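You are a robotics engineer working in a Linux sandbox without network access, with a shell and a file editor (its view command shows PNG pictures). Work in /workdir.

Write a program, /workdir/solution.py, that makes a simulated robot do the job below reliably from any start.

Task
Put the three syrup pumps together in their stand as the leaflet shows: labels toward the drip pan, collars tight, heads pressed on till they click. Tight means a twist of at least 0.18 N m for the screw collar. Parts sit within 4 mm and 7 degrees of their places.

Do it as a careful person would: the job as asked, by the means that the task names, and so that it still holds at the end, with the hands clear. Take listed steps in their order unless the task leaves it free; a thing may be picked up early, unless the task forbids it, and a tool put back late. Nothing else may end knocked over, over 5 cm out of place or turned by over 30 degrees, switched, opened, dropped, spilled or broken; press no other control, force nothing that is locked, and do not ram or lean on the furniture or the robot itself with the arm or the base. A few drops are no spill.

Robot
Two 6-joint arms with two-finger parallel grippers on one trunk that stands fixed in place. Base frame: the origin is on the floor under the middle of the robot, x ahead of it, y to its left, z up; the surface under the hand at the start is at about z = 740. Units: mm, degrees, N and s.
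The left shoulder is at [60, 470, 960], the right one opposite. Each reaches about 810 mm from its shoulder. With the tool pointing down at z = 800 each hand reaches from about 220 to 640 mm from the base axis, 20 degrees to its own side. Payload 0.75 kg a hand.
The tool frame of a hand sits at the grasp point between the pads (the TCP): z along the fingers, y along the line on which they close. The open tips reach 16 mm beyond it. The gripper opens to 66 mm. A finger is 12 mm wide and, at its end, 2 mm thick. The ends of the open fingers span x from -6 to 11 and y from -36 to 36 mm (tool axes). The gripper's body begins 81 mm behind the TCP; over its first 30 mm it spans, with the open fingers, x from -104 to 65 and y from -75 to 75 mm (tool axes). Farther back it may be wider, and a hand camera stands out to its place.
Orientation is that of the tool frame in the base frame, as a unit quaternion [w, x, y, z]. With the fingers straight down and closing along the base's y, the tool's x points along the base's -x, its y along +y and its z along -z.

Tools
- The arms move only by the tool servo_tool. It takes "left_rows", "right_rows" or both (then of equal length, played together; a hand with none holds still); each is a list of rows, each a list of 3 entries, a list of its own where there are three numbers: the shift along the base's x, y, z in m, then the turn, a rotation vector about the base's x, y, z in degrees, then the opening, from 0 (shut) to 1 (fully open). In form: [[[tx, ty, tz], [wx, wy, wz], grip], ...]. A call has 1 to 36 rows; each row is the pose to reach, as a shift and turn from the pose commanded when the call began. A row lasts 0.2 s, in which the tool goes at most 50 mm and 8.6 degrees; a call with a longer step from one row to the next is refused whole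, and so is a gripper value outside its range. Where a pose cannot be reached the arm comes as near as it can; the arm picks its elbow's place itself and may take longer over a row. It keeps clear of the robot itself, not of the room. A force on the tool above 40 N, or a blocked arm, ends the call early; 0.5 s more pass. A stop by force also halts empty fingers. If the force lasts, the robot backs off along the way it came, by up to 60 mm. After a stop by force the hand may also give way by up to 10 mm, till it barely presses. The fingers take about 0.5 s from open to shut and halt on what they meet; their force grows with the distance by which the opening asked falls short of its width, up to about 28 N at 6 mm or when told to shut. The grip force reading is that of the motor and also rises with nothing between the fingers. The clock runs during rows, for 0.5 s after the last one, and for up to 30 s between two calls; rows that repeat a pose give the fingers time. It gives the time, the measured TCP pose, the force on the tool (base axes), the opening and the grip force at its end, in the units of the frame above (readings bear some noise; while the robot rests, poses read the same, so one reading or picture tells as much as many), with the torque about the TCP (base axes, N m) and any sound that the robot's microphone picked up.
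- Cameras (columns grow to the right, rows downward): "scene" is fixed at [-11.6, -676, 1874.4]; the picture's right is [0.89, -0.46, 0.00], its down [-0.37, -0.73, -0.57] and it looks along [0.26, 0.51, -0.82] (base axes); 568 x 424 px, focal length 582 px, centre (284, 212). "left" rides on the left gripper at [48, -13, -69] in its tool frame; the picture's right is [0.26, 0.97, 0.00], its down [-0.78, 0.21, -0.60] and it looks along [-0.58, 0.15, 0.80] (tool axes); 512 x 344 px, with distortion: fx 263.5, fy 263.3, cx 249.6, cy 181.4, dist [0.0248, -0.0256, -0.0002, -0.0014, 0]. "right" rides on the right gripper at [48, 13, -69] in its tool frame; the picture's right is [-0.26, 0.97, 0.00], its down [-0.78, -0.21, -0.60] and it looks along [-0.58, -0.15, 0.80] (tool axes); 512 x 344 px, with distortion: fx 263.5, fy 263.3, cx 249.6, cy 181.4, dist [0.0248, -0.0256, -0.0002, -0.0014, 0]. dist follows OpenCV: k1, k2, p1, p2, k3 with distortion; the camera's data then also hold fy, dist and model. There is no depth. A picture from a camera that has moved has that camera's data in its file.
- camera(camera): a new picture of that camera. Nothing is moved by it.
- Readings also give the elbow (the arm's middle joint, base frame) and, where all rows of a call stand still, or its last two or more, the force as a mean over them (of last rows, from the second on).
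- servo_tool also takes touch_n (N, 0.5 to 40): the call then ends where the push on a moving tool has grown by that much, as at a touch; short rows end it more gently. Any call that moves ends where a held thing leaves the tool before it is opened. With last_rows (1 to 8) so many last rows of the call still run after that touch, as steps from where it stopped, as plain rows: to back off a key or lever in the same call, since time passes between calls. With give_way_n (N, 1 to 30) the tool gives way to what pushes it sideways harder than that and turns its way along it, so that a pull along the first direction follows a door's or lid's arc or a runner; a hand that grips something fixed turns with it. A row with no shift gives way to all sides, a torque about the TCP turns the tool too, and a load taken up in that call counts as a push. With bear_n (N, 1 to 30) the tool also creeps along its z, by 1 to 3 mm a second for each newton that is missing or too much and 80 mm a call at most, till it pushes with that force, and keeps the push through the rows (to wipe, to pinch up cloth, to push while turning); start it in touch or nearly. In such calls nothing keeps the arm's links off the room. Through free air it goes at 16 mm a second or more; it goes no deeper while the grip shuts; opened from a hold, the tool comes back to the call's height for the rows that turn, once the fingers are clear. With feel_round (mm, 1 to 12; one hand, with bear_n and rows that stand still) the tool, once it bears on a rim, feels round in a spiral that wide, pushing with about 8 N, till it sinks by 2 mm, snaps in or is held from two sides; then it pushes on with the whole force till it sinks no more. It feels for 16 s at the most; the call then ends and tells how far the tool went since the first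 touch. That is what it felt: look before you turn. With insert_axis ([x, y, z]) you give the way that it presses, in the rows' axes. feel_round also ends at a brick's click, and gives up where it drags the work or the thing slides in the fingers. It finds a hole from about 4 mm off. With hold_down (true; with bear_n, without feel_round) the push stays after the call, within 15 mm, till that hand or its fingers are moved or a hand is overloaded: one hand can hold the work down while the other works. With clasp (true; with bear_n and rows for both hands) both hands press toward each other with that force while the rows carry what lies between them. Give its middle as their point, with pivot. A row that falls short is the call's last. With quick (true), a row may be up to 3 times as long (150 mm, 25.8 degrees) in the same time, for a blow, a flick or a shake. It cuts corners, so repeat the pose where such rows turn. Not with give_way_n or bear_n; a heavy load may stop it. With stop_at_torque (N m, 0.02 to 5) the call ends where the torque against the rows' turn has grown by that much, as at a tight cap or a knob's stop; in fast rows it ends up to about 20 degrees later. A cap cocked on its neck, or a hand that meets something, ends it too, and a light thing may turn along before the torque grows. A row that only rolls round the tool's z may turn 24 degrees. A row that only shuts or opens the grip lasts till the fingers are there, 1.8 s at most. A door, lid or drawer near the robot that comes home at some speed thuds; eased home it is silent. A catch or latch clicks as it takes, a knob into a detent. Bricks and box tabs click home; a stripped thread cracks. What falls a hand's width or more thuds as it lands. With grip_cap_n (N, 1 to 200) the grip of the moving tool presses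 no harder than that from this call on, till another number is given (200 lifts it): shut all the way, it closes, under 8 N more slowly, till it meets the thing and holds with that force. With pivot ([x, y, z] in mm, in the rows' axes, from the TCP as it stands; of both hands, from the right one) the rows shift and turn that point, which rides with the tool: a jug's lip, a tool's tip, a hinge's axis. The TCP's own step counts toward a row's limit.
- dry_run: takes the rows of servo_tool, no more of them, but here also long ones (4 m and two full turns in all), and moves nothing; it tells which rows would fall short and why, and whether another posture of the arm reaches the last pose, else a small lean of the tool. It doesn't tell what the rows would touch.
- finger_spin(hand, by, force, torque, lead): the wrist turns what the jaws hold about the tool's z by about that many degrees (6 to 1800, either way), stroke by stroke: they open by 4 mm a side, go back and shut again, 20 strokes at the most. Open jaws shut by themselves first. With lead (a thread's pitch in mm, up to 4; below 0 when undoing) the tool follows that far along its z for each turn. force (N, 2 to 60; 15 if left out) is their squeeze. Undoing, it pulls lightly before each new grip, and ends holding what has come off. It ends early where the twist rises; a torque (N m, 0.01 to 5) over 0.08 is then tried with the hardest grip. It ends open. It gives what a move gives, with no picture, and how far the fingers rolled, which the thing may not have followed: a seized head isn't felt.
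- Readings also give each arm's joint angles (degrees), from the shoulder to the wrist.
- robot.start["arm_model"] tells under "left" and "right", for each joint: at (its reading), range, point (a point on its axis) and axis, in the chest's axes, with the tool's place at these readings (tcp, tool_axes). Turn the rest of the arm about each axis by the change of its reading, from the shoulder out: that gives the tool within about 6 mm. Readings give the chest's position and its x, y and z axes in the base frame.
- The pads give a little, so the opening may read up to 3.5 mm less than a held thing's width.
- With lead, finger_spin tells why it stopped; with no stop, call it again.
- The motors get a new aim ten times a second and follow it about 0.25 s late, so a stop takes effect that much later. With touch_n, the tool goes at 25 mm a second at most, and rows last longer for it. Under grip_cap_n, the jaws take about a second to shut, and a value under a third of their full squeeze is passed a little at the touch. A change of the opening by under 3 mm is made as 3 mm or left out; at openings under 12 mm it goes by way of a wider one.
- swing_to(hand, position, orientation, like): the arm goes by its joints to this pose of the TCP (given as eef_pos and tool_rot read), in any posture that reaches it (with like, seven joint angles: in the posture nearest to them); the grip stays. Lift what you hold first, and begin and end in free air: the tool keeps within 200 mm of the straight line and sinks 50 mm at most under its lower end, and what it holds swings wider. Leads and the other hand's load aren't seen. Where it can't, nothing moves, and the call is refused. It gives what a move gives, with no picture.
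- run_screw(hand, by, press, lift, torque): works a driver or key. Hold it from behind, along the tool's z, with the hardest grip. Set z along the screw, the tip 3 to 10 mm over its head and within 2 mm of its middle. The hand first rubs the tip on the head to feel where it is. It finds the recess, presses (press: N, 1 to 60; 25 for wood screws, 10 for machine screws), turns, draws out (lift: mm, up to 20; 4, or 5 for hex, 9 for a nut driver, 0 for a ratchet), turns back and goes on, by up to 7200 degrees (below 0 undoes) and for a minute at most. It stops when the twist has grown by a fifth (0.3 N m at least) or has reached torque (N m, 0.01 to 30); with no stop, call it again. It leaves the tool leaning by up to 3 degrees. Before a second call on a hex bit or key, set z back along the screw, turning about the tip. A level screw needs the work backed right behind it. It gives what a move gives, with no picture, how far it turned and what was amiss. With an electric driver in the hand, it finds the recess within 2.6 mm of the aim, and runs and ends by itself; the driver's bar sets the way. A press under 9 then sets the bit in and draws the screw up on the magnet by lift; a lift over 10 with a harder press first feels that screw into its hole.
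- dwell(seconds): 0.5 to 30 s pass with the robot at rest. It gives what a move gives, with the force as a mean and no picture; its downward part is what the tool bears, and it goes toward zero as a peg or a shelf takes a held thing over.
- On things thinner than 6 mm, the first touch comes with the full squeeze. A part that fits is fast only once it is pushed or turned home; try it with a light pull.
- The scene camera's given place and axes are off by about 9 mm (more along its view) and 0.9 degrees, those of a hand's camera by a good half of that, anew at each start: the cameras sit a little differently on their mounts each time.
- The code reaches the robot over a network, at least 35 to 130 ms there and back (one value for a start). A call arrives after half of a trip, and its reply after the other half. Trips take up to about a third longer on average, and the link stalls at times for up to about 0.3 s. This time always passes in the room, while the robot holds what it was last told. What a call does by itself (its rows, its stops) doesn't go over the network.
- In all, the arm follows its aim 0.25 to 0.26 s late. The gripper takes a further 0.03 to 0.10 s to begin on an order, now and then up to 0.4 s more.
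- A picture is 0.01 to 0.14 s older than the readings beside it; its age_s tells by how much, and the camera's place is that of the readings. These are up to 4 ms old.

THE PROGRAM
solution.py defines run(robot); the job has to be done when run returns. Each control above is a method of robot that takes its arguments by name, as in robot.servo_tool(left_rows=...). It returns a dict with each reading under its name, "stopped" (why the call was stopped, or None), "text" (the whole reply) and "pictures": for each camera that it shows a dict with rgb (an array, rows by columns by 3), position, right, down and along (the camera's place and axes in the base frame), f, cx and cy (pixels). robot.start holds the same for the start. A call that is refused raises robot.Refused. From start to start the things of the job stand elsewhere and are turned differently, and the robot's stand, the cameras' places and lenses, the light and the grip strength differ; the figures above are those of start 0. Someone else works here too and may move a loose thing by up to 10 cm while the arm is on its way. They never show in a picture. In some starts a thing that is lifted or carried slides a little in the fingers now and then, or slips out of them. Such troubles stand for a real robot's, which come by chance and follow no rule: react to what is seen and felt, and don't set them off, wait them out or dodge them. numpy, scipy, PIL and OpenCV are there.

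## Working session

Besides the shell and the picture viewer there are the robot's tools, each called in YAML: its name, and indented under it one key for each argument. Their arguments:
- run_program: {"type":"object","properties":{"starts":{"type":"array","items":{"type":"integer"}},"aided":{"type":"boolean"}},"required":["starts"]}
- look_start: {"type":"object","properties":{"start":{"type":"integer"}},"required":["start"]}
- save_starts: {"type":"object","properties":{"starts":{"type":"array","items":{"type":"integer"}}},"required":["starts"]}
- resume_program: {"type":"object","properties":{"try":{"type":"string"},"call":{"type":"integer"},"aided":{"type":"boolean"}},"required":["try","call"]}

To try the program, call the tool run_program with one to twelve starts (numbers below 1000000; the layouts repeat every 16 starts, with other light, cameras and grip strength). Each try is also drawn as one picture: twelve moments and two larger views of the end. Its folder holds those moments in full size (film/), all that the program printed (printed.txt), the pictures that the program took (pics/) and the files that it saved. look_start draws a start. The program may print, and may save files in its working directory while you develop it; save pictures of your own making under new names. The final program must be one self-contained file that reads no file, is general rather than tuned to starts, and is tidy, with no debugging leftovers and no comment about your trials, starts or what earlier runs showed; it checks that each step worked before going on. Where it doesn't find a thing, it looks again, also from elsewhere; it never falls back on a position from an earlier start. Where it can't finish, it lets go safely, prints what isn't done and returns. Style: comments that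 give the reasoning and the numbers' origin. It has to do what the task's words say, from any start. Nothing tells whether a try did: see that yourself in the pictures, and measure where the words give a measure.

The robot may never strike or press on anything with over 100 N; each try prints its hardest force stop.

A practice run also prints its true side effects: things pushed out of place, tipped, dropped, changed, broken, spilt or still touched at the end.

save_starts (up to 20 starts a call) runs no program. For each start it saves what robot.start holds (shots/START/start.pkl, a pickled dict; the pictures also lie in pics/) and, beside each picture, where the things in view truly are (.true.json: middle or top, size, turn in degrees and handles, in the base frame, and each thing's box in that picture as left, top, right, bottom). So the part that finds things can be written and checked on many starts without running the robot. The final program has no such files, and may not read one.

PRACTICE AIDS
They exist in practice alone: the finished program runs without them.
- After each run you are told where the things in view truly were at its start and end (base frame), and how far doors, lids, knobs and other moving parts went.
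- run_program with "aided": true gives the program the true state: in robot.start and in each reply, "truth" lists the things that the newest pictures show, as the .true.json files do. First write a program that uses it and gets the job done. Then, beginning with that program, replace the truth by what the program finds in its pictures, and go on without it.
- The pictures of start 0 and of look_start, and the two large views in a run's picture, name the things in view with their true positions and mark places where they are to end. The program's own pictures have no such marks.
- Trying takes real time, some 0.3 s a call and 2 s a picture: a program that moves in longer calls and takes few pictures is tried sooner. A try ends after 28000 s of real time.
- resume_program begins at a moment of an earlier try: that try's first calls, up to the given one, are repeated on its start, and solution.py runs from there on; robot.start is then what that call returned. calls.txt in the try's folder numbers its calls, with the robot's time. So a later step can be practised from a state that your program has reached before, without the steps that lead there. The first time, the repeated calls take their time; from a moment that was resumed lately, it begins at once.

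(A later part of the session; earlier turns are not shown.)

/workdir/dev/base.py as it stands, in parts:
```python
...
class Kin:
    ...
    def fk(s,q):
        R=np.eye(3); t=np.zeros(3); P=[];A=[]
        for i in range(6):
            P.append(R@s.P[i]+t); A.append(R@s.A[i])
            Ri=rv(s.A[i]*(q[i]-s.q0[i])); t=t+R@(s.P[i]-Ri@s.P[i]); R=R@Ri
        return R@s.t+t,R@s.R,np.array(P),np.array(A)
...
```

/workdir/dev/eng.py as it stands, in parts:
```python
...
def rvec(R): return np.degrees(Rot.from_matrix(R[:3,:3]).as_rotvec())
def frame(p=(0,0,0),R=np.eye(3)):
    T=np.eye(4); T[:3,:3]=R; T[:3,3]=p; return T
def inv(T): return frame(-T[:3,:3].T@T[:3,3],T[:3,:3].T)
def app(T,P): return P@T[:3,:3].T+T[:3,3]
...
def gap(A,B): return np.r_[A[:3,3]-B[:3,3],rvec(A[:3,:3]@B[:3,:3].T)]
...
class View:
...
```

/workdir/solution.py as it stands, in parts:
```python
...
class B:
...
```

View /workdir/dev/v.png

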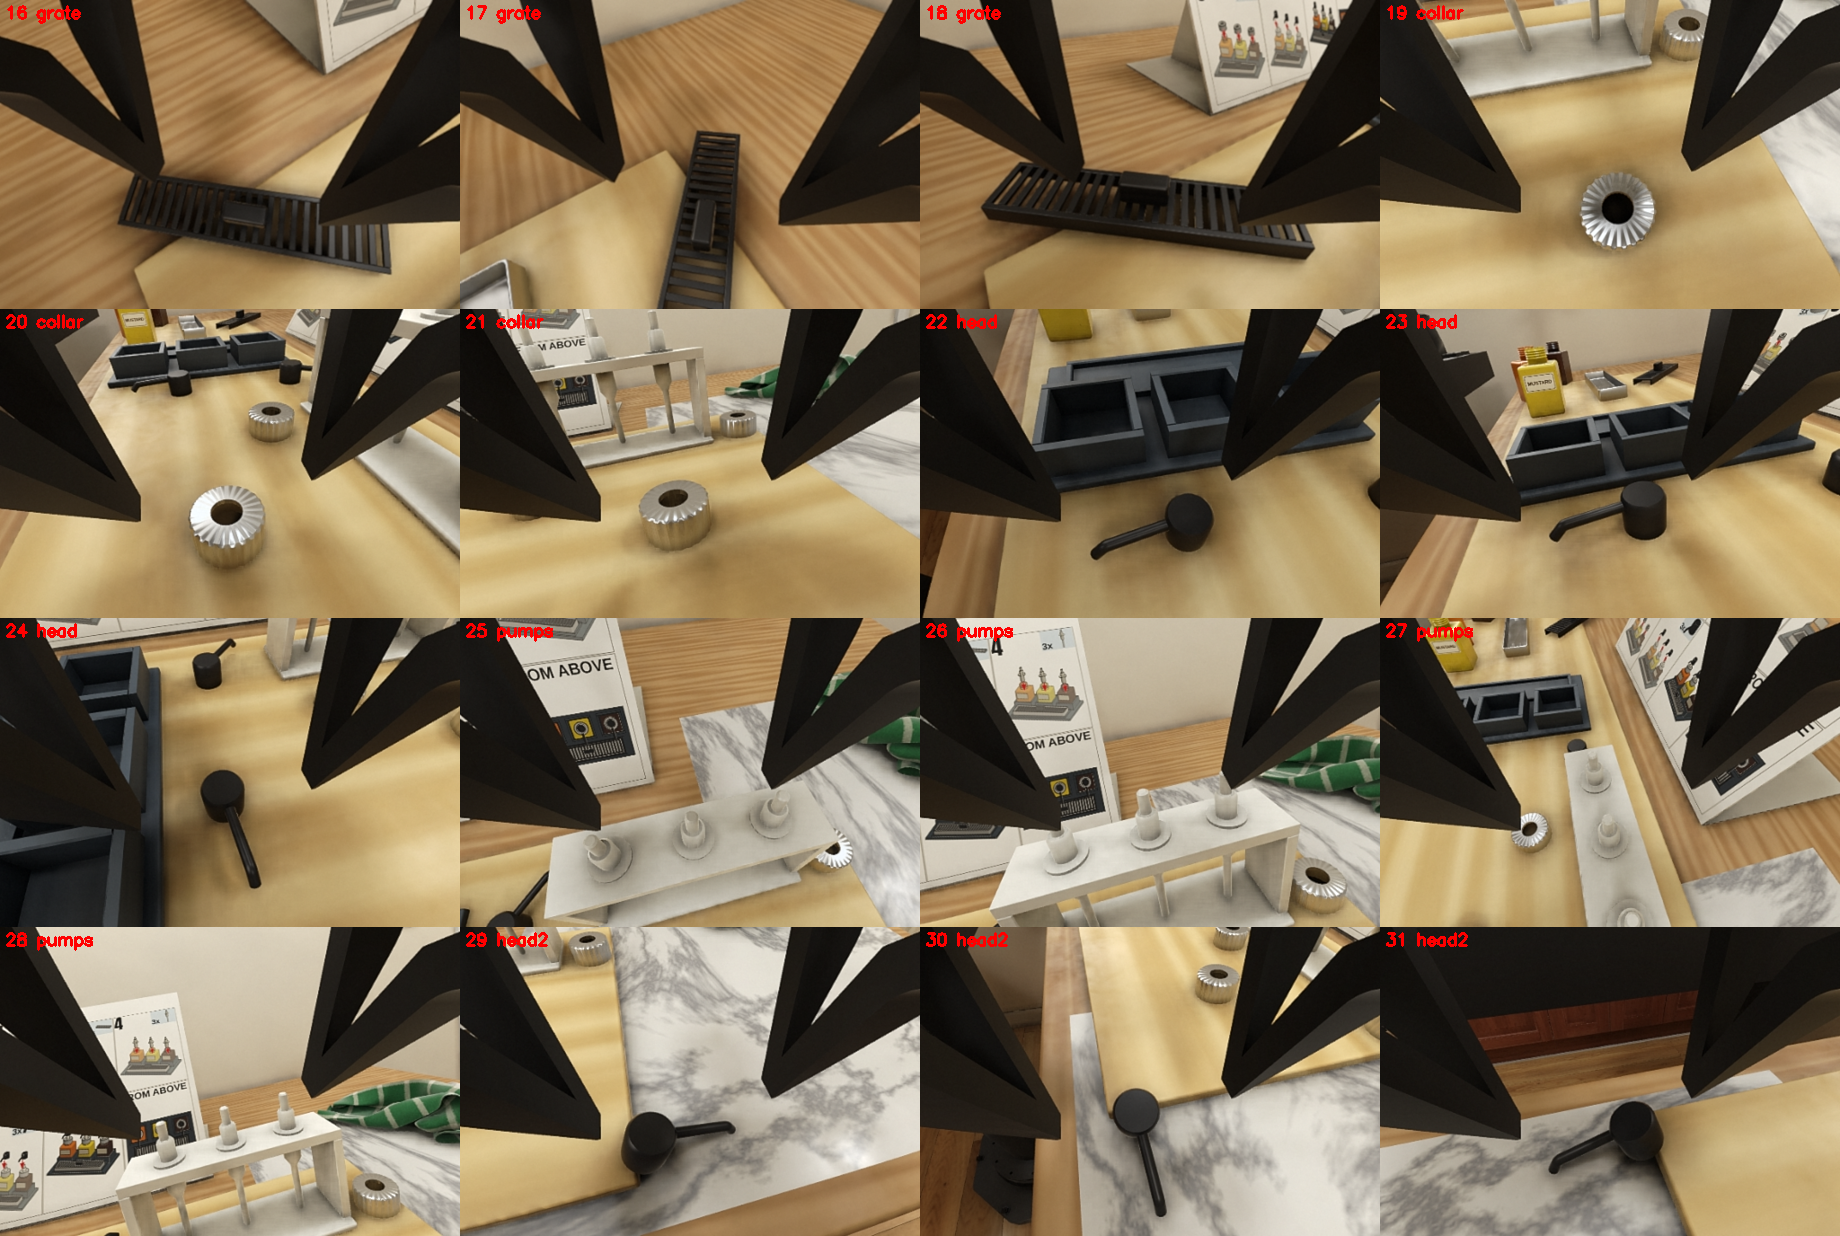

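```bash
cd /workdir; python - <<'E'
import sys; sys.path.insert(0,'dev')
from eng import *
from base import Kin
np.set_printoptions(precision=3, suppress=True, linewidth=170)
for s in (0,4):
    st=pickle.load(open(f'shots/{s}/start.pkl','rb'))
    for h in('left','right')[s//4:]:
        m=st['arm_model'][h]; print(h,st['chest position'],{k:np.array(v).tolist() for k,v in m.items()})
p=st['pictures']['right']; print({k:(v if k!='rgb' else 0) for k,v in p.items()}); print(st['right_eef_pos'],st['right_tool_rot'],st['right_elbow'],st['right_moment'])
D=pickle.load(open('runs/006_start1/log.pkl','rb')); L=[l for l in D['log'] if l['cam']=='right']
def toolT(l,h):
    q=l[h+'_tool_rot']; return frame(l[h+'_eef_pos'],Rot.from_quat([*q[1:],q[0]]).as_matrix())
k=Kin(D['start']['arm_model']['right'],np.array(D['start']['chest position']))
N=[];E=[]
for l in L:
    T=toolT(l,'right'); n=inv(T)@View(l['pictures']['right']).T; N.append(np.r_[n[:3,3],rvec(n)])
    t,R,P,A=k.fk(np.array(l['right_joint angles'])[[0,1,3,4,5,6]]); E.append(np.r_[gap(T,frame(t,R)),np.array(l['right_elbow'])-P[2],np.linalg.norm(app(T,np.array([0,0,-200.]))-l['right_elbow']),np.linalg.norm(P[1]-l['right_elbow'])])
N=np.array(N);E=np.array(E); print(N.std(0),N[22:].std(0)); print(E.mean(0),E.std(0)); print(L[3]['text'][:600])
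E
cat runs/008_start6/printed.txt | head -40
```

```text
left [0.1, 0.0, 960.1] {'at': [51.99, 17.45, 0.0, 69.15, 0.04, 94.73, 51.68], 'range': [[-175.0, 175.0], [-104.0, 70.0], [0.0, 0.0], [2.0, 178.0], [-175.0, 175.0], [-105.0, 126.0], [-175.0, 175.0]], 'point': [[60.0, 470.0, -48.0], [60.0, 470.0, 0.0], [60.0, 470.0, 0.0], [150.4, 354.4, 268.3], [273.3, 197.1, 280.2], [334.8, 118.4, 286.2], [333.2, 120.3, 181.4]], 'axis': [[0.0, 0.0, -1.0], [0.7879, 0.6158, 0.0], [0.0, 0.0, 0.0], [0.7879, 0.6158, 0.0], [-0.6147, 0.7865, -0.0594], [0.7879, 0.6158, -0.0007], [0.0148, -0.0178, 0.9997]], 'slides': [False, False, False, False, False, False, False], 'tcp': [331.9, 122.0, 86.5], 'tool_axes': [[-0.9999, 0.0046, 0.0141], [0.0048, 0.9998, 0.0177], [-0.014, 0.0178, -0.9997]]}
right [0.1, 0.0, 960.1] {'at': [50.91, 11.19, 0.0, 79.37, 0.01, 90.65, 50.56], 'range': [[-175.0, 175.0], [-104.0, 70.0], [0.0, 0.0], [2.0, 178.0], [-175.0, 175.0], [-105.0, 126.0], [-175.0, 175.0]], 'point': [[60.0, -470.0, -48.1], [60.0, -470.0, 0.0], [60.0, -470.0, 0.0], [133.5, -379.5, 282.7], [259.6, -224.3, 280.8], [322.7, -146.6, 279.8], [321.3, -148.3, 175.1]], 'axis': [[0.0, 0.0, 1.0], [-0.7761, 0.6306, 0.0], [0.0, 0.0, 0.0], [-0.7761, 0.6306, 0.0], [0.6305, 0.7761, -0.0098], [-0.7761, 0.6306, 0.0002], [-0.0135, -0.0162, -0.9998]], 'slides': [False, False, False, False, False, False, False], 'tcp': [320.1, -149.9, 80.1], 'tool_axes': [[-0.9999, -0.0051, 0.0128], [-0.0053, 0.9999, -0.0162], [-0.0127, -0.0162, -0.9998]]}
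right [-0.1, -0.0, 959.9] {'at': [-45.68, 2.02, 0.0, 95.04, -0.02, 84.52, -45.6], 'range': [[-175.0, 175.0], [-104.0, 70.0], [0.0, 0.0], [2.0, 178.0], [-175.0, 175.0], [-105.0, 126.0], [-175.0, 175.0]], 'point': [[60.0, -470.0, -48.1], [60.0, -470.0, 0.0], [60.0, -470.0, 0.0], [109.0, -520.1, 297.7], [247.6, -662.1, 273.1], [317.0, -733.2, 260.9], [314.9, -731.1, 156.2]], 'axis': [[0.0, 0.0, 1.0], [0.7155, 0.6986, 0.0], [0.0, 0.0, 0.0], [0.7155, 0.6986, 0.0], [0.6934, -0.71, -0.1229], [0.7154, 0.6987, -0.0004], [-0.0195, 0.0194, -0.9996]], 'slides': [False, False, False, False, False, False, False], 'tcp': [313.1, -729.3, 61.2], 'tool_axes': [[-0.9998, 0.002, 0.0187], [0.0023, 0.9998, 0.0193], [-0.0187, 0.0194, -0.9996]]}
{'position': array([ 267.1, -717.6, 1092.5]), 'right': array([0.257, 0.966, 0.013]), 'down': array([ 0.787, -0.217,  0.578]), 'along': array([ 0.561, -0.138, -0.816]), 'f': 263.5, 'cx': 249.6, 'cy': 181.4, 'fy': 263.3, 'dist': array([ 0.025, -0.026, -0.   , -0.001,  0.   ]), 'model': 'radial', 'age_s': 0.03, 'rgb': 0}
[313.1, -729.4, 1021.3] [-0.01, 0.001, 1.0, 0.01] [109.1, -520.1, 1258.1] [0.02, -0.01, 0.01]
[0.288 0.234 0.259 0.116 0.09  0.058] [0.203 0.134 0.219 0.081 0.062 0.035]
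[  0.014  -0.108  -0.023   0.004  -0.002  -0.017  -0.038  -0.075   0.035 299.879 305.819] [0.289 0.235 0.375 0.057 0.061 0.06  0.291 0.298 0.254 0.366 0.278]
taken
far [45.3 39.4 60.8  1.4 78.7  4.7]
[[ 0.3  0.6  0.9  1.2  0.9  0.6  0.3 -0.  -0.3 -0.6 -0.9 -1.2 -1.5 -1.8 -2.1 -2.4 -2.7 -3.  -2.7 -2.4 -2.1 -1.8 -1.5 -1.2 -0.9 -0.6 -0.3  0.   0.3  0.6  0.9  1.2]
 [ 0.2  0.3  0.3  0.1 -0.2 -0.5 -0.4 -0.5 -0.5 -0.4 -0.3 -0.4 -0.6 -0.4 -0.4 -0.5 -0.4 -0.4 -0.1  0.2  0.3  0.3  0.3  0.3  0.2  0.2  0.4  0.2  0.4  0.4  0.1  0.3]
 [-0.2 -0.2 -0.3 -0.3 -0.7 -1.  -1.3 -1.6 -1.9 -2.2 -2.5 -2.6 -2.7 -3.  -3.  -2.9 -3.  -3.1 -2.8 -2.4 -2.1 -1.8 -1.5 -1.2 -1.1 -1.2 -1.3 -1.4 -1.2 -1.  -1.3 -1.1]
 [ 0.1 -0.   0.2  0.4  0.1 -0.2 -0.2  0.1 -0.1  0.4  0.2  0.1  0.3  0.9  0.7  0.6  0.8  0.8  1.1  1.3  1.5  1.3  1.2  1.3  1.6  1.6  1.7  1.8  1.5  1.1  1.4  1.5]
 [ 0.1 -0.1 -0.2  0.1 -0.3 -0.1 -0.2 -0.4 -0.4 -0.5 -0.4 -0.4 -0.5 -0.6 -0.8 -0.4 -0.5 -0.7 -0.4 -0.6 -0.5 -0.4 -0.4 -0.4 -0.4 -0.5 -0.6 -0.3 -0.5 -0.6 -0.3 -0.4]
 [-0.3 -0.2 -0.3 -0.1 -0.7 -0.7 -0.6 -0.9 -0.6 -1.  -0.8 -0.9 -0.9 -1.1 -1.  -0.7 -1.  -0.9 -0.8 -0.6 -0.6 -0.5 -0.4 -0.7 -0.6 -0.6 -0.6 -0.7 -0.6 -0.2 -0.7 -0.4]
 [ 0.1 -0.1  0.  -0.2 -0.5 -0.8 -0.8 -0.9 -0.4 -0.4 -0.5 -0.7 -0.8 -0.7 -0.2 -0.4 -0.4 -0.4 -0.1  0.2  0.3  0.3  0.4  0.5 -0.1 -0.1  0.2  0.   0.3  0.5  0.2 -0.1]]
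near [ 27.3   1.3 125.2   1.6  52.9 -13.8]
[[ 0.3  0.6  0.9  1.2  0.9  0.6  0.3 -0.  -0.3 -0.6 -0.9 -1.2 -1.5 -1.8 -2.1 -2.4 -2.7 -3.  -2.7 -2.4 -2.1 -1.8 -1.5 -1.2 -0.9 -0.6 -0.3  0.   0.3  0.6  0.9  1.2]
 [-0.1 -0.4 -0.2 -0.1 -0.6 -0.9 -1.1 -0.9 -1.  -1.  -1.  -0.9 -0.8 -0.8 -0.9 -0.9 -0.8 -0.9 -0.5 -0.2 -0.1 -0.1  0.  -0.1 -0.2 -0.2 -0.3 -0.4 -0.3 -0.1 -0.3 -0.2]
 [-0.   0.1 -0.   0.  -0.6 -0.9 -0.9 -1.1 -1.2 -1.2 -1.3 -1.3 -1.3 -1.3 -1.5 -1.6 -1.7 -1.7 -1.2 -0.9 -0.6 -0.5 -0.6 -0.5 -0.6 -0.5 -0.5 -0.5 -0.6 -0.6 -0.6 -0.5]
 [-0.3 -0.5 -0.4 -0.5 -0.8 -1.1 -1.4 -1.4 -1.6 -1.4 -1.4 -1.2 -1.4 -1.5 -1.4 -1.3 -1.4 -1.3 -0.9 -0.6 -0.5 -0.2 -0.2 -0.3 -0.3 -0.4 -0.4 -0.5 -0.6 -0.4 -0.5 -0.5]
 [-0.2  0.1  0.  -0.1 -0.3 -0.2 -0.1 -0.2 -0.1 -0.2 -0.3 -0.4 -0.5 -0.7 -0.4 -0.5 -0.8 -0.4 -0.2 -0.4 -0.6 -0.5 -0.6 -0.5 -0.6 -0.7 -0.8 -0.4 -0.6 -0.7 -0.7 -0.5]
 [ 0.2  0.4  0.4  0.7  0.2  0.5  0.5  0.3  0.4  0.3  0.3  0.4  0.4  0.4  0.4  0.4  0.6  0.7  0.8  0.6  1.   0.5  0.6  0.7  0.9  1.   1.   1.1  1.2  1.1  1.3  1.2]
 [-0.1 -0.5 -0.3 -0.  -0.5 -0.7 -1.  -0.3 -0.6 -0.9 -0.5 -0.5 -0.5 -0.1 -0.2 -0.3 -0.2 -0.4  0.1  0.2  0.4  0.4  0.7  0.4  0.5  0.6  0.4  0.1  0.2  0.3  0.2  0.3]]
0 [ 436.1 -479.   785.4] [ 0.11 -0.8   0.11] [0.0, 0.6, 1.7] [-0.03, 0.06, 0.02] [ -1.4  23.8 114.9   0.1  40.5  -1.6] None
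1 [ 437.2 -478.9  778.1] [ 0.11 -1.15  0.  ] [1.5, 0.3, 2.3] [-0.01, 0.07, 0.0] [ -1.4  24.9 115.    0.1  39.1  -1.6] None
2 [ 437.2 -479.1  770.4] [ 0.11 -1.03  0.  ] [1.8, 0.0, 2.7] [-0.05, 0.08, -0.01] [ -1.4  26.  115.    0.2  38.   -1.6] None
3 [ 436.4 -479.   762.1] [ 0.11 -1.03  0.  ] [1.5, 0.4, 3.3] [-0.05, 0.11, 0.02] [ -1.4  27.2 115.2   0.2  36.6  -1.6] None
4 [ 435.8 -479.3  755.7] [ 0.11 -0.92 -0.11] [-1.9, 0.6, 10.6] [-0.02, 0.2, -0.07] [ -1.5  28.2 115.2   0.2  35.7  -1.6] None
5 [ 436.1 -479.5  755.4] [ 0.11 -1.03 -0.11] [-8.8, -1.0, 27.9] [-0.03, 0.57, -0.06] [ -1.5  28.2 115.2   0.2  35.6  -1.6] None
6 [ 436.3 -477.5  756. ] [ 0.23 -1.15 -0.11] [-0.5, 0.7, 0.9] [0.01, 0.08, -0.04] [ -1.3  28.1 115.3   0.4  35.6  -1.6] stopped in row 2 (right hand): the force on the tool passed its limit at 45 N (the readings are from after the stop); the commanded pose is now the measured one
0 [ 434.2 -477.5  761.4] [ 0.23 -0.34 -0.11] [3.8, 0.1, -4.0] [0.04, -0.06, -0.08] [ -1.3  27.3 115.3   0.4  37.1  -1.6] None
1 [ 433.6 -477.8  773.2] [ 0.34 -0.34  0.  ] [1.9, 0.1, -4.1] [0.05, -0.09, -0.1] [ -1.3  25.5 115.3   0.4  38.9  -1.6] None
2 [ 432.6 -477.6  784.6] [ 0.34 -0.23  0.  ] [1.1, 0.4, -3.6] [0.02, -0.08, -0.09] [ -1.3  23.7 115.3   0.4  40.9  -1.7] None
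3 [ 431.9 -477.8  795.7] [0.34 0.23 0.  ] [-0.9, 0.8, -3.3] [0.02, -0.04, -0.04] [ -1.3  22.2 114.9   0.4  43.1  -1.7] None
4 [ 431.8 -477.6  807.7] [0.34 0.23 0.  ] [-1.0, -0.7, -4.4] [0.02, -0.1, -0.03] [ -1.3  20.5 114.6   0.4  45.1  -1.7] None
5 [ 431.7 -477.6  819.3] [0.34 0.23 0.11] [-0.1, 1.0, -3.6] [0.04, -0.09, -0.02] [ -1.3  19.  114.2   0.4  47.1  -1.7] None
```

```bash
cd /workdir; df -h . | tail -1; ls runs/008_start6 runs/008_start6/pics | head -20; mkdir -p dev/src; cat > dev/src/00_base.py <<'E'
import cv2
import numpy as np
from scipy.spatial.transform import Rotation

# --------------------------------------------------------------------------------------
# Poses: 4 x 4 matrices in mm; turns are rotation vectors in degrees
# --------------------------------------------------------------------------------------
UP = np.array([0., 0., 1.])


def rot(turn):
    return cv2.Rodrigues(np.radians(np.asarray(turn, float)))[0]


def turn_of(R):
    return np.degrees(Rotation.from_matrix(R[..., :3, :3]).as_rotvec())


def spin(axis, degrees):
    """Poses that turn about a coordinate axis (0, 1, 2), one for each angle."""
    a = np.radians(np.asarray(degrees, float))
    T = np.zeros(a.shape + (4, 4)) + np.eye(4)
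    i, j = (axis + 1) % 3, (axis + 2) % 3
    T[..., i, i] = T[..., j, j] = np.cos(a)
    T[..., j, i], T[..., i, j] = np.sin(a), -np.sin(a)
    return T


def frame(place=(0, 0, 0), R=None):
    T = np.eye(4)
    T[:3, 3] = place
    if R is not None:
        T[:3, :3] = R
    return T


def upright(x, y, z, yaw=0.):
    return frame((x, y, z)) @ spin(2, yaw)


def inv(T):
    return np.linalg.inv(T)


def app(T, points):
    return np.asarray(points, float) @ T[:3, :3].T + T[:3, 3]


def shifted(T, by):
    T = T.copy()
    T[..., :3, 3] += by
    return T


def raised(T, by):
    return shifted(T, UP * by)


def nudge(T, d):
    """The pose shifted by d[:3] and turned by d[3:] about its own origin (base axes)."""
    return frame(T[:3, 3] + d[:3], rot(d[3:]) @ T[:3, :3])


def gap(A, B):
    """What nudges B onto A."""
    return np.r_[A[:3, 3] - B[:3, 3], turn_of(A[:3, :3] @ B[:3, :3].T)]


def norm(v):
    return np.linalg.norm(v, axis=-1)


def unit(v):
    return v / np.maximum(norm(v), 1e-9)[..., None]


def wrap(degrees, period=360.):
    return (degrees + period / 2) % period - period / 2


def yaw_of(T):
    return np.degrees(np.arctan2(T[..., 1, 0] - T[..., 0, 1], T[..., 0, 0] + T[..., 1, 1]))


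def tilt_of(T):
    return np.degrees(np.arccos(np.clip(T[..., 2, 2], -1, 1)))


def carry(offset):
    """How a small shift and turn about one point shows at a point that lies `offset` from it."""
    M = np.eye(6)
    M[:3, 3:] = np.radians(np.cross(np.eye(3), offset).T)
    return M


class Trouble(Exception):
    """A step did not work out; the caller looks again and tries anew, or gives up."""
E
cat > dev/src/10_kin.py <<'E'


# --------------------------------------------------------------------------------------
# Arm geometry
# --------------------------------------------------------------------------------------
class Linkage:
    """Waist, shoulder, elbow and a wrist whose three axes meet, as robot.start describes them.

    The left arm mirrors the right one; its signs are flipped so that one set of formulas serves.
    """
    JOINTS = [0, 1, 3, 4, 5, 6]     # the third of the seven readings is no joint

    def __init__(self, start, side):
        model = start['arm_model'][side]
        points = np.array(model['point'])[self.JOINTS]
        way = np.sign(model['axis'][0][2])
        self.signs = np.array([way, 1, 1, way, 1, way])
        self.range = np.sort(np.array(model['range'])[self.JOINTS] * self.signs[:, None], axis=1)
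        self.shoulder = points[1] + start['chest position']
        upper = points[2] - points[1]
        self.lengths = norm(np.array([upper, points[4] - points[2], model['tcp'] - points[4]]))
        heading = spin(2, way * model['at'][0])[:3, 0]
        self.crook = np.degrees(np.arctan2(upper @ heading, upper[2])) - model['at'][1]

    def forward(self, q):
        """Tool pose, and a point on each joint's axis with that axis."""
        waist = frame(self.shoulder) @ spin(2, q[0])
        elbow = waist @ spin(1, q[1] + self.crook) @ frame(UP * self.lengths[0]) @ spin(1, q[2] - self.crook)
        wrist = elbow @ frame(UP * self.lengths[1]) @ spin(2, q[3])
        tool = wrist @ spin(1, q[4]) @ spin(2, q[5]) @ frame(UP * self.lengths[2])
        links = np.array([waist, waist, elbow, wrist, wrist, tool])
        return tool, links[:, :3, 3], links[np.arange(6), :3, [2, 1, 1, 2, 1, 2]]

    def jacobian(self, q, at=None):
        """Shift (mm) and turn (degrees) of the hand at a point, per degree of each joint."""
        tool, points, axes = self.forward(q)
        at = tool[:3, 3] if at is None else at
        return np.vstack([np.radians(np.cross(axes, at - points)).T, axes.T])

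    def inverse(self, T):
        """Joint angles with the elbow up and the wrist bent down; a straight elbow if too far."""
        a, b, c = self.lengths
        w = T[..., :3, 3] - c * T[..., :3, 2] - self.shoulder
        q0 = np.degrees(np.arctan2(w[..., 1], w[..., 0]))
        bend = np.arccos(np.clip(((w * w).sum(-1) - a * a - b * b) / (2 * a * b), -1, 1))
        lean = np.arctan2(norm(w[..., :2]), w[..., 2]) - np.arctan2(b * np.sin(bend), a + b * np.cos(bend))
        q1, q2 = np.degrees(lean) - self.crook, np.degrees(bend) + self.crook
        W = spin(1, -q1 - q2) @ spin(2, -q0) @ T
        q3 = np.degrees(np.arctan2(W[..., 1, 2], W[..., 0, 2]))
        q5 = np.degrees(np.arctan2(W[..., 2, 1], -W[..., 2, 0]))
        return np.stack([q0, q1, q2, q3, tilt_of(W), q5], -1)

    def read(self, reply, side):
        """Joint angles from all readings together: each alone is rounded and a little noisy."""
        q = np.array(reply[side + '_joint angles'])[self.JOINTS] * self.signs
        tool, points, axes = self.forward(q)
        w, x, y, z = reply[side + '_tool_rot']
        read = frame(reply[side + '_eef_pos'], Rotation.from_quat([x, y, z, w]).as_matrix())
        elbow = self.jacobian(q, points[2])[:3] * [1, 1, 0, 0, 0, 0]
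        noise = np.repeat([.04, .04, .2, .06, .2], 3)
        A = np.vstack([np.eye(6), self.jacobian(q), elbow]) / noise[:, None]
        b = np.r_[np.zeros(6), gap(read, tool), reply[side + '_elbow'] - points[2]] / noise
        return q + np.linalg.lstsq(A, b, rcond=None)[0]
E
cat > dev/x_fric.py <<'E'
import pickle
def run(robot):
    rng=np.random.default_rng(1); out={}
    K={h:Linkage(robot.start,h) for h in('left','right')}; last=dict(robot.start)
    cmd={}
    for h in K:
        T=K[h].forward(K[h].read(last,h))[0]; cmd[h]=frame(T[:3,3],np.diag([-1.,1,-1])); out[h]=[]
    def go(goal,n=None,hold=0,tag=''):
        rows={}
        q0={h:K[h].inverse(cmd[h]) for h in K}
        if n is None: n=int(max(np.abs(goal[h]-q0[h]).max() for h in K)/3)+1
        n=min(n,36-hold)
        for h in K:
            rows[h+'_rows']=[]
            for i in range(1,n+1+hold):
                T=K[h].forward(q0[h]+(goal[h]-q0[h])*min(i/n,1))[0]; d=gap(T,cmd[h]); rows[h+'_rows'].append([(d[:3]/1000).tolist(),d[3:].tolist(),1.])
            cmd[h]=T
        r=robot.servo_tool(**rows)
        if r['stopped']: print(r['stopped'])
        for h in K: out[h].append((tag,goal[h].copy(),K[h].read(r,h),np.r_[r[h+'_force'],r[h+'_moment']],r['time_s']))
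    for k in range(10):
        g={}
        for h in K:
            s=1 if h=='left' else -1; r=rng.uniform(330,555); az=-s*rng.uniform(5,35); yaw=az+rng.uniform(-40,40)
            T=upright(60+r*np.cos(np.radians(az)),s*470+r*np.sin(np.radians(az)),rng.uniform(905,930),yaw)@spin(1,180-(rng.uniform(0,30) if r>480 else 0))
            g[h]=K[h].inverse(T)
        go(g,tag='far')
        go(g,n=1,tag='wait')
        for rep in range(3):
            sg={h:rng.choice([-1,1],6) for h in K}; mode=(k+rep)%3
            for st in (2.2,.3,.3,.15,.15,.5):
                g={h:g[h]+sg[h]*st*(-1 if 0 else 1) for h in K}
                go(g,n=(1,4,2)[mode],hold=(0,0,4)[mode],tag=f'{mode} {st}')
    pickle.dump(dict(out=out,K=K and {h:K[h].__dict__ for h in K}),open('fric.pkl','wb'))
E
cat dev/src/00_base.py dev/src/10_kin.py dev/x_fric.py > solution.py
python - <<'E'
import pickle,sys
exec(open('solution.py').read())
st=pickle.load(open('shots/4/start.pkl','rb'))
for h in('left','right'):
    k=Linkage(st,h); q=k.read(st,h); T=k.forward(q)[0]; print(q.round(2),st[h+'_joint angles'],T[:3,3].round(1),st[h+'_eef_pos'],(k.inverse(T)-q).round(4),k.lengths,k.crook)
E
```

```text
/dev/vda        252G  1.7G   80G   3% /
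runs/008_start6:
calls.txt
film
film.png
pics
printed.txt
solution.py

runs/008_start6/pics:
000_left.json
000_left.png
000_right.json
000_right.png
000_scene.json
000_scene.png
[-52.78  21.39  70.01  -0.13  89.88 -52.58] [52.8, 21.4, 0.0, 70.0, 0.1, 89.9, 52.6] [ 338.   103.2 1010.5] [338.0, 103.0, 1010.3] [ 0. -0.  0.  0.  0.  0.] [305.84079192 299.99609997 199.75147058] 11.234308618904059
[-45.69   2.02  95.01  -0.    84.53 -45.59] [-45.7, 2.0, 0.0, 95.0, 0.0, 84.5, -45.6] [ 313.1 -729.4 1021.2] [313.1, -729.4, 1021.3] [ 0.  0.  0. -0.  0.  0.] [305.83704812 300.04974588 199.77614973] 11.226267781935462
```

run_program:
  starts: [0,1,6]
  aided: true

```text
start 0: the program ran to its end; ended at 284 s after 200 calls; force stops 0; side effects: none; picture: runs/009_start0/film.png
truly, at the start (base frame, mm): pump stand middle [418.0, 73.0, 767.0], turned 177.0 degrees; honey bottle middle [303.0, 328.0, 795.0], turned 117.0 degrees; pump middle [520.0, -146.0, 812.0], turned -90.0 degrees; mustard bottle middle [324.0, 237.0, 795.0], turned -4.0 degrees; pump middle [520.0, -196.0, 812.0], turned -90.0 degrees; molasses bottle middle [347.0, 461.0, 795.0], turned -112.0 degrees; pump middle [520.0, -246.0, 812.0], turned -90.0 degrees; drip pan middle [427.0, 339.0, 760.0], turned -90.0 degrees; drip grate middle [561.0, 383.0, 764.0], turned -132.0 degrees; screw collar middle [449.0, -142.0, 759.0], turned -172.0 degrees; pump head middle [361.0, -35.0, 761.0], turned -84.0 degrees; screw collar middle [509.0, -312.0, 759.0], turned -90.0 degrees; pump head middle [524.0, -58.0, 761.0], turned 49.0 degrees; screw collar middle [393.0, -231.0, 759.0], turned 144.0 degrees; pump head middle [298.0, -360.0, 752.0], turned 2.0 degrees; maple work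 board middle [429.0, 69.0, 745.0], turned -90.0 degrees
truly, at the end (base frame, mm): pump stand middle [418.0, 73.0, 767.0], turned 177.0 degrees; honey bottle middle [303.0, 328.0, 795.0], turned 117.0 degrees; pump middle [520.0, -146.0, 812.0], turned -90.0 degrees; mustard bottle middle [324.0, 237.0, 795.0], turned -4.0 degrees; pump middle [520.0, -196.0, 812.0], turned -90.0 degrees; molasses bottle middle [347.0, 461.0, 795.0], turned -112.0 degrees; drip pan middle [427.0, 339.0, 760.0], turned -90.0 degrees; drip grate middle [561.0, 383.0, 764.0], turned -132.0 degrees; screw collar middle [449.0, -142.0, 759.0], turned -172.0 degrees; pump head middle [361.0, -35.0, 761.0], turned -84.0 degrees; screw collar middle [509.0, -312.0, 759.0], turned -90.0 degrees; pump head middle [524.0, -58.0, 761.0], turned 49.0 degrees; pump head middle [298.0, -360.0, 752.0], turned 2.0 degrees; maple work board middle [429.0, 69.0, 745.0], turned -90.0 degrees; napkin middle [636.0, -498.0, 759.0], its own corners [[619.0, -576.0, 741.0], [557.0, -478.0, 741.0], [727.0, -401.0, 741.0], [760.0, -579.0, 741.0]], 32% lying open; pump drainer middle [520.0, -196.0, 792.0], turned -90.0 degrees

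start 1: the program ran to its end; ended at 294 s after 200 calls; force stops 0; side effects: none; picture: runs/009_start1/film.png
truly, at the start (base frame, mm): pump stand middle [462.0, 74.0, 767.0], turned -179.0 degrees; honey bottle middle [300.0, 285.0, 795.0], turned -124.0 degrees; pump middle [520.0, -195.0, 812.0], turned -90.0 degrees; mustard bottle middle [340.0, 205.0, 795.0], turned -90.0 degrees; pump middle [520.0, -245.0, 812.0], turned -90.0 degrees; molasses bottle middle [319.0, 372.0, 795.0], turned 57.0 degrees; pump middle [520.0, -295.0, 812.0], turned -90.0 degrees; drip pan middle [418.0, 318.0, 760.0], turned -100.0 degrees; drip grate middle [515.0, 290.0, 764.0], turned -90.0 degrees; screw collar middle [425.0, -170.0, 759.0], turned -90.0 degrees; pump head middle [507.0, -87.0, 761.0], turned -131.0 degrees; screw collar middle [425.0, -245.0, 759.0], turned -90.0 degrees; pump head middle [414.0, -77.0, 761.0], turned 124.0 degrees; screw collar middle [418.0, -340.0, 759.0], turned -12.0 degrees; pump head middle [505.0, -383.0, 752.0], turned -119.0 degrees; maple work board middle [430.0, 20.0, 745.0], turned -90.0 degrees
truly, at the end (base frame, mm): pump stand middle [462.0, 74.0, 767.0], turned -179.0 degrees; honey bottle middle [300.0, 285.0, 795.0], turned -124.0 degrees; pump middle [520.0, -195.0, 812.0], turned -90.0 degrees; mustard bottle middle [340.0, 205.0, 795.0], turned -90.0 degrees; pump middle [520.0, -245.0, 812.0], turned -90.0 degrees; molasses bottle middle [319.0, 372.0, 795.0], turned 57.0 degrees; pump middle [520.0, -295.0, 812.0], turned -90.0 degrees; drip pan middle [418.0, 318.0, 760.0], turned -100.0 degrees; drip grate middle [515.0, 290.0, 764.0], turned -90.0 degrees; screw collar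 middle [425.0, -170.0, 759.0], turned -90.0 degrees; pump head middle [507.0, -87.0, 761.0], turned -131.0 degrees; screw collar middle [425.0, -245.0, 759.0], turned -90.0 degrees; pump head middle [414.0, -77.0, 761.0], turned 124.0 degrees; screw collar middle [418.0, -340.0, 759.0], turned -12.0 degrees; pump head middle [505.0, -383.0, 752.0], turned -119.0 degrees; pump drainer middle [520.0, -245.0, 792.0], turned -90.0 degrees

start 6: the program ran to its end; ended at 280 s after 200 calls; force stops 0; side effects: none; picture: runs/009_start6/film.png
truly, at the start (base frame, mm): pump stand middle [380.0, 70.0, 767.0], turned -90.0 degrees; honey bottle middle [340.0, 452.0, 795.0], turned -11.0 degrees; pump middle [520.0, -145.0, 812.0], turned -90.0 degrees; mustard bottle middle [302.0, 335.0, 795.0], turned -13.0 degrees; pump middle [520.0, -195.0, 812.0], turned -90.0 degrees; molasses bottle middle [575.0, 383.0, 795.0], turned 83.0 degrees; pump middle [520.0, -245.0, 812.0], turned -90.0 degrees; drip pan middle [423.0, 397.0, 760.0], turned 98.0 degrees; drip grate middle [515.0, 340.0, 764.0], turned -90.0 degrees; screw collar middle [436.0, -161.0, 759.0], turned -109.0 degrees; pump head middle [501.0, -47.0, 761.0], turned 144.0 degrees; screw collar middle [415.0, -241.0, 759.0], turned 93.0 degrees; pump head middle [350.0, -110.0, 761.0], turned 99.0 degrees; screw collar middle [436.0, -301.0, 759.0], turned -72.0 degrees; pump head middle [301.0, -280.0, 761.0], turned 111.0 degrees; pump drainer middle [520.0, -195.0, 792.0], turned -90.0 degrees
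truly, at the end (base frame, mm): pump stand middle [380.0, 70.0, 767.0], turned -90.0 degrees; honey bottle middle [340.0, 452.0, 795.0], turned -11.0 degrees; pump middle [520.0, -145.0, 812.0], turned -90.0 degrees; mustard bottle middle [302.0, 335.0, 795.0], turned -13.0 degrees; pump middle [520.0, -195.0, 812.0], turned -90.0 degrees; molasses bottle middle [575.0, 383.0, 795.0], turned 83.0 degrees; pump middle [520.0, -245.0, 812.0], turned -90.0 degrees; drip pan middle [423.0, 397.0, 760.0], turned 98.0 degrees; drip grate middle [515.0, 340.0, 764.0], turned -90.0 degrees; screw collar middle [436.0, -161.0, 759.0], turned -109.0 degrees; pump head middle [501.0, -47.0, 761.0], turned 144.0 degrees; screw collar middle [415.0, -241.0, 759.0], turned 93.0 degrees; pump head middle [350.0, -110.0, 761.0], turned 99.0 degrees; screw collar middle [436.0, -301.0, 759.0], turned -72.0 degrees; pump head middle [301.0, -280.0, 761.0], turned 111.0 degrees; maple work board middle [430.0, 70.0, 745.0], turned -90.0 degrees
```

```bash
cd /workdir; cat > dev/a_fric.py <<'E'
import pickle
exec(open('dev/src/00_base.py').read()); exec(open('dev/src/10_kin.py').read())
np.set_printoptions(precision=2, suppress=True, linewidth=170)
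for s in (0,1,6):
    D=pickle.load(open(f'runs/009_start{s}/fric.pkl','rb'))
    for h in D['out']:
        k=Linkage.__new__(Linkage); k.__dict__=D['K'][h]; O=D['out'][h]
        c=np.array([o[1] for o in O]); q=np.array([o[2] for o in O]); F=np.array([o[3] for o in O])
        tau=np.array([k.jacobian(a).T@np.r_[f[:3]*1e-3/np.radians(1),f[3:]] for a,f in zip(q,F)])
        e=c-q; fit=[np.polyfit(tau[:,j],e[:,j],1) for j in range(6)]
        print(s,h,'deg/Nm',np.array(fit)[:,0],'off',np.array(fit)[:,1],'res',np.array([np.std(e[:,j]-np.polyval(fit[j],tau[:,j])) for j in range(6)]))
        if s==0 and h=='right':
            sg=np.sign(np.diff(c,axis=0,prepend=c[:1]))
            for i in range(20,60): print(O[i][0].ljust(7),sg[i].astype(int),e[i],q[i]-q[i-1],(tau[i]*np.array(fit)[:,0]))
E
python dev/a_fric.py
```

```text
0 left deg/Nm [-0.56 -0.5  -0.24 -0.48  0.03 -3.86] off [-0.08 -0.39  0.58  0.25 -1.7  -0.62] res [0.25 0.72 0.3  0.37 0.29 0.44]
0 right deg/Nm [-0.57 -0.6  -0.22 -0.58  0.   -3.35] off [ 0.12 -0.36  0.35 -0.07 -1.39  0.47] res [0.22 0.56 0.24 0.23 0.21 0.28]
far     [-1  1 -1  1  1  1] [-0.25 -0.03 -0.32 -0.03 -0.99  0.8 ] [ -5.32   4.52 -23.18   3.32   8.81  12.81] [-0.08 -0.36 -0.44  0.02  0.    0.3 ]
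wait    [0 0 0 0 0 0] [-0.19 -0.02 -0.3  -0.05 -0.96  0.78] [-0.06 -0.01 -0.02  0.02 -0.03  0.02] [-0.28 -0.52 -0.46 -0.04  0.    0.4 ]
1 2.2   [ 1  1  1 -1 -1 -1] [ 0.22  0.17  0.6  -0.21 -1.24 -0.1 ] [ 1.79  2.    1.3  -2.04 -1.92 -1.31] [ 0.08  0.52  0.16  0.03 -0.   -0.23]
1 0.3   [ 1  1  1 -1 -1 -1] [ 0.29  0.18  0.65  0.01 -1.47 -0.08] [ 0.23  0.3   0.24 -0.51 -0.08 -0.33] [ 0.06  0.02 -0.04 -0.07  0.   -0.4 ]
1 0.3   [ 1  1  1 -1 -1 -1] [ 0.26  0.26  0.54 -0.12 -1.25 -0.07] [ 0.33  0.22  0.41 -0.17 -0.51 -0.3 ] [ 0.13  0.38  0.11  0.01 -0.   -0.23]
1 0.15  [ 1  1  1 -1 -1 -1] [ 0.35  0.31  0.41 -0.24 -1.12  0.24] [ 0.05  0.1   0.28 -0.03 -0.29 -0.47] [ 0.28  0.51  0.2   0.1  -0.   -0.23]
1 0.15  [ 1  1  1 -1 -1 -1] [ 0.18  0.4   0.35 -0.12 -1.07  0.09] [ 0.33  0.07  0.21 -0.27 -0.2  -0.  ] [ 0.12  0.4   0.19  0.01 -0.   -0.26]
1 0.5   [ 1  1  1 -1 -1 -1] [ 0.3   0.16  0.58 -0.19 -1.3   0.3 ] [ 0.38  0.73  0.27 -0.43 -0.27 -0.71] [-0.06  0.75  0.21 -0.08 -0.   -0.41]
2 2.2   [ 1 -1 -1  1  1  1] [ 0.37 -1.34  0.09 -0.03 -1.17  0.82] [ 2.13 -0.7  -1.71  2.03  2.07  1.68] [ 0.   -0.79 -0.09  0.08 -0.    0.32]
2 0.3   [ 1 -1 -1  1  1  1] [ 0.34 -1.29  0.    0.29 -1.45  0.71] [ 0.33 -0.36 -0.21 -0.01  0.58  0.41] [ 0.03 -0.88 -0.19  0.08 -0.    0.24]
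2 0.3   [ 1 -1 -1  1  1  1] [ 0.26 -1.22 -0.13  0.08 -1.08  0.91] [ 0.38 -0.37 -0.17  0.5  -0.07  0.1 ] [-0.06 -0.87 -0.15  0.05 -0.    0.35]
2 0.15  [ 1 -1 -1  1  1  1] [ 0.14 -0.96 -0.05  0.16 -1.28  0.46] [ 0.27 -0.41 -0.23  0.07  0.35  0.6 ] [ 0.02 -0.77 -0.14  0.06 -0.    0.26]
2 0.15  [ 1 -1 -1  1  1  1] [ 0.27 -1.15 -0.11 -0.1  -1.27  0.61] [ 0.02  0.04 -0.08  0.41  0.14 -0.  ] [ 0.07 -0.85 -0.09  0.08 -0.    0.19]
2 0.5   [ 1 -1 -1  1  1  1] [ 0.19 -1.15 -0.17  0.09 -1.26  0.73] [ 0.57 -0.5  -0.44  0.31  0.49  0.39] [-0.14 -0.76 -0.08 -0.02 -0.    0.13]
0 2.2   [ 1  1 -1  1  1  1] [ 0.09  0.27 -0.6   0.09 -0.83  0.58] [ 2.3   0.78 -1.77  2.21  1.77  2.35] [-0.07 -0.36 -0.48  0.06  0.    0.26]
0 0.3   [ 1  1 -1  1  1  1] [ 0.26  0.33 -0.51  0.18 -0.86  0.61] [ 0.13  0.24 -0.39  0.21  0.33  0.27] [ 0.15 -0.29 -0.46  0.15  0.    0.2 ]
0 0.3   [ 1  1 -1  1  1  1] [ 0.27  0.26 -0.5   0.09 -0.76  0.82] [ 0.29  0.37 -0.32  0.39  0.19  0.09] [-0.13 -0.16 -0.4   0.04  0.    0.33]
0 0.15  [ 1  1 -1  1  1  1] [ 0.32  0.21 -0.25  0.03 -1.01  0.53] [ 0.11  0.2  -0.4   0.21  0.41  0.44] [ 0.05 -0.14 -0.41  0.12  0.    0.33]
0 0.15  [ 1  1 -1  1  1  1] [ 0.4   0.09 -0.12 -0.11 -1.07  0.58] [ 0.07  0.27 -0.28  0.3   0.21  0.1 ] [ 0.05 -0.35 -0.48  0.13  0.    0.13]
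0 0.5   [ 1  1 -1  1  1  1] [ 0.24 -0.11  0.18  0.09 -1.46  0.63] [ 0.65  0.7  -0.8   0.3   0.89  0.45] [-0.19 -0.13 -0.31  0.01  0.    0.29]
far     [ 1  1 -1  1 -1 -1] [ 0.21 -0.12  0.11  0.   -1.55 -0.25] [  9.94   6.95 -11.71   1.1   -5.62 -25.98] [-0.03 -0.35 -0.5   0.01  0.   -0.25]
wait    [0 0 0 0 0 0] [ 0.2  -0.12  0.12 -0.03 -1.45 -0.13] [ 0.01 -0.   -0.01  0.03 -0.1  -0.12] [-0.24 -0.11 -0.27 -0.11  0.   -0.2 ]
2 2.2   [-1  1  1 -1 -1 -1] [-0.1  -0.13  0.75 -0.09 -1.46  0.06] [-1.9   2.21  1.57 -2.14 -2.19 -2.39] [-0.15  0.48 -0.03 -0.15  0.   -0.32]
2 0.3   [-1  1  1 -1 -1 -1] [-0.15 -0.17  0.62 -0.06 -1.69  0.05] [-0.25  0.34  0.43 -0.33 -0.07 -0.29] [-0.17 -0.   -0.2  -0.09  0.   -0.1 ]
2 0.3   [-1  1  1 -1 -1 -1] [-0.17  0.11  0.6  -0.3  -1.39  0.34] [-0.28  0.02  0.33 -0.06 -0.59 -0.6 ] [ 0.02  0.29 -0.02 -0.06  0.   -0.48]
2 0.15  [-1  1  1 -1 -1 -1] [-0.17  0.05  0.49 -0.46 -1.21  0.41] [-0.15  0.22  0.26  0.   -0.33 -0.22] [-0.16  0.91  0.2  -0.13 -0.   -0.32]
2 0.15  [-1  1  1 -1 -1 -1] [-0.2  -0.03  0.52 -0.21 -1.68  0.33] [-0.12  0.22  0.11 -0.4   0.32 -0.06] [ 0.04  0.06 -0.18 -0.04  0.   -0.34]
2 0.5   [-1  1  1 -1 -1 -1] [-0.23  0.    0.07 -0.08 -1.25  0.15] [-0.47  0.47  0.95 -0.62 -0.93 -0.32] [ 0.06  0.15 -0.13 -0.02  0.   -0.2 ]
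0 2.2   [ 1 -1 -1 -1 -1  1] [ 0.11 -1.67  0.03 -0.3  -1.57  0.54] [ 1.86 -0.53 -2.16 -1.99 -1.88  1.8 ] [ 0.3  -0.86 -0.15  0.14 -0.    0.27]
0 0.3   [ 1 -1 -1 -1 -1  1] [ 0.2  -1.72  0.02 -0.1  -1.47  0.63] [ 0.2  -0.25 -0.29 -0.5  -0.41  0.21] [ 0.11 -0.69 -0.09  0.02 -0.    0.08]
0 0.3   [ 1 -1 -1 -1 -1  1] [ 0.28 -1.81  0.31 -0.31 -1.79  0.74] [ 0.22 -0.21 -0.59 -0.09  0.02  0.19] [-0.02 -0.72 -0.03 -0.01 -0.    0.18]
0 0.15  [ 1 -1 -1 -1 -1  1] [ 0.24 -1.76  0.25 -0.15 -1.64  0.68] [ 0.19 -0.21 -0.09 -0.31 -0.3   0.21] [ 0.12 -1.16 -0.19  0.07 -0.    0.32]
0 0.15  [ 1 -1 -1 -1 -1  1] [ 0.31 -1.64  0.11 -0.2  -1.3   0.72] [ 0.08 -0.26 -0.01 -0.1  -0.49  0.11] [-0.17 -0.58  0.1  -0.02 -0.    0.22]
0 0.5   [ 1 -1 -1 -1 -1  1] [ 0.4  -1.54 -0.07 -0.52 -1.37  1.05] [ 0.41 -0.6  -0.31 -0.18 -0.43  0.17] [ 0.09 -0.92 -0.18  0.05 -0.    0.2 ]
1 2.2   [-1  1 -1  1  1  1] [-0.3   0.2  -0.46  0.19 -0.87  0.84] [-1.5   0.46 -1.81  1.49  1.7   2.41] [-0.24  0.03 -0.28 -0.01  0.    0.35]
1 0.3   [-1  1 -1  1  1  1] [-0.34  0.11 -0.29  0.22 -0.98  0.67] [-0.27  0.4  -0.47  0.27  0.41  0.47] [-0.31 -0.27 -0.31 -0.04  0.    0.28]
1 0.3   [-1  1 -1  1  1  1] [-0.26 -0.   -0.07  0.23 -1.16  0.65] [-0.38  0.41 -0.53  0.29  0.48  0.31] [-0.11 -0.39 -0.47  0.04  0.    0.29]
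1 0.15  [-1  1 -1  1  1  1] [-0.21 -0.31  0.34  0.03 -1.74  0.8 ] [-0.2   0.46 -0.56  0.34  0.73  0.  ] [-0.18 -0.32 -0.46 -0.    0.    0.24]
1 0.15  [-1  1 -1  1  1  1] [-0.26 -0.2   0.23 -0.09 -1.58  0.76] [-0.1   0.04 -0.04  0.27 -0.01  0.19] [ 0.02 -0.2  -0.45  0.09  0.    0.29]
1 0.5   [-1  1 -1  1  1  1] [-0.18 -0.1  -0.05 -0.1  -1.26  0.94] [-0.58  0.4  -0.22  0.51  0.17  0.31] [-0.22 -0.22 -0.5  -0.02  0.    0.23]
1 left deg/Nm [-0.59 -0.66 -0.22 -0.57  0.05 -2.46] off [-0.02 -0.62  0.8   0.27 -1.77 -0.51] res [0.28 0.73 0.35 0.41 0.26 0.51]
1 right deg/Nm [-0.36 -0.56 -0.18 -0.61 -0.03 -3.7 ] off [ 0.11 -0.4   0.24 -0.05 -1.3   0.4 ] res [0.23 0.53 0.22 0.21 0.23 0.27]
6 left deg/Nm [-0.44 -0.61 -0.22 -0.94  0.02 -2.59] off [-0.12 -0.42  0.55  0.32 -1.66 -0.65] res [0.25 0.71 0.32 0.37 0.28 0.46]
6 right deg/Nm [-0.7  -0.51 -0.19 -0.59 -0.04 -4.  ] off [ 0.1  -0.63  0.97 -0.17 -1.89  0.49] res [0.28 0.6  0.28 0.21 0.23 0.29]
```

```bash
cd /workdir; cat > dev/a_fric2.py <<'E'
import pickle
exec(open('dev/src/00_base.py').read()); exec(open('dev/src/10_kin.py').read())
np.set_printoptions(precision=2, suppress=True, linewidth=170)
R={}; seq=[]
for s in (0,1,6):
    D=pickle.load(open(f'runs/009_start{s}/fric.pkl','rb'))
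    for h in D['out']:
        k=Linkage.__new__(Linkage); k.__dict__=D['K'][h]; O=D['out'][h]
        for i in range(1,len(O)):
            d=k.jacobian(O[i][2])@((O[i][2]-O[i-1][2])-(O[i][1]-O[i-1][1]))
            R.setdefault(O[i][0],[]).append(d)
            if O[i][0][2:]=='2.2':
                E=np.array([k.jacobian(O[i][2])@(O[j][2]-O[j][1]) for j in range(i,i+6)]); seq.append(E)
for t in sorted(R): print(t.ljust(7),np.std(R[t],0),np.median(np.abs(R[t]),0)*1.48)
S=np.array(seq)
for lag in range(1,5): print(lag,np.std(S[:,1+lag]-S[:,1],0))
print(np.corrcoef(np.vstack([R[t] for t in R if t[2:] in('0.3','0.15')]).T))
E
python dev/a_fric2.py; sed -n 1,8p runs/009_start0/calls.txt | cut -c1-300
```

```text
0 0.15  [0.6  0.6  0.84 0.18 0.21 0.14] [0.56 0.58 0.78 0.19 0.19 0.11]
0 0.3   [0.89 0.85 0.8  0.18 0.21 0.22] [0.62 0.91 0.61 0.21 0.18 0.21]
0 0.5   [0.74 0.62 1.09 0.17 0.21 0.19] [0.72 0.75 0.55 0.17 0.18 0.22]
0 2.2   [3.06 2.92 8.25 0.6  1.1  0.55] [2.78 3.87 8.63 0.44 1.43 0.61]
1 0.15  [0.66 0.64 0.8  0.17 0.22 0.15] [0.58 0.6  0.75 0.2  0.21 0.14]
1 0.3   [0.79 0.82 0.85 0.16 0.21 0.16] [0.82 0.71 0.81 0.14 0.21 0.14]
1 0.5   [0.53 0.76 0.79 0.17 0.22 0.18] [0.43 0.72 0.78 0.16 0.24 0.15]
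1 2.2   [3.18 2.6  9.71 0.58 1.24 0.71] [ 4.24  3.33 10.69  0.62  1.48  0.84]
2 0.15  [0.66 0.54 0.8  0.17 0.23 0.17] [0.51 0.62 0.67 0.18 0.22 0.15]
2 0.3   [0.69 0.81 0.76 0.18 0.21 0.18] [0.61 0.67 0.67 0.18 0.24 0.17]
2 0.5   [0.77 0.64 1.   0.17 0.21 0.22] [0.85 0.62 0.96 0.18 0.18 0.2 ]
2 2.2   [3.2  2.65 7.16 0.48 0.94 0.58] [3.   2.53 7.77 0.48 1.15 0.76]
far     [2.77 3.12 6.95 0.64 0.88 0.61] [3.61 3.71 8.97 0.55 1.08 0.54]
wait    [0.47 0.27 0.4  0.06 0.1  0.08] [0.37 0.19 0.19 0.03 0.03 0.05]
1 [0.65 0.66 0.78 0.18 0.21 0.16]
2 [0.76 0.67 0.82 0.18 0.23 0.19]
3 [0.87 0.69 0.91 0.19 0.25 0.2 ]
4 [0.76 0.8  0.86 0.2  0.2  0.19]
[[ 1.    0.07  0.44 -0.12 -0.53  0.12]
 [ 0.07  1.   -0.03  0.19 -0.01  0.28]
 [ 0.44 -0.03  1.   -0.1  -0.64  0.04]
 [-0.12  0.19 -0.1   1.    0.09 -0.26]
 [-0.53 -0.01 -0.64  0.09  1.   -0.06]
 [ 0.12  0.28  0.04 -0.26 -0.06  1.  ]]
1 6.0 s servo_tool
2 6.7 s servo_tool
3 7.7 s servo_tool
4 8.4 s servo_tool
5 9.2 s servo_tool
6 10.0 s servo_tool
7 10.9 s servo_tool
8 11.8 s servo_tool
```

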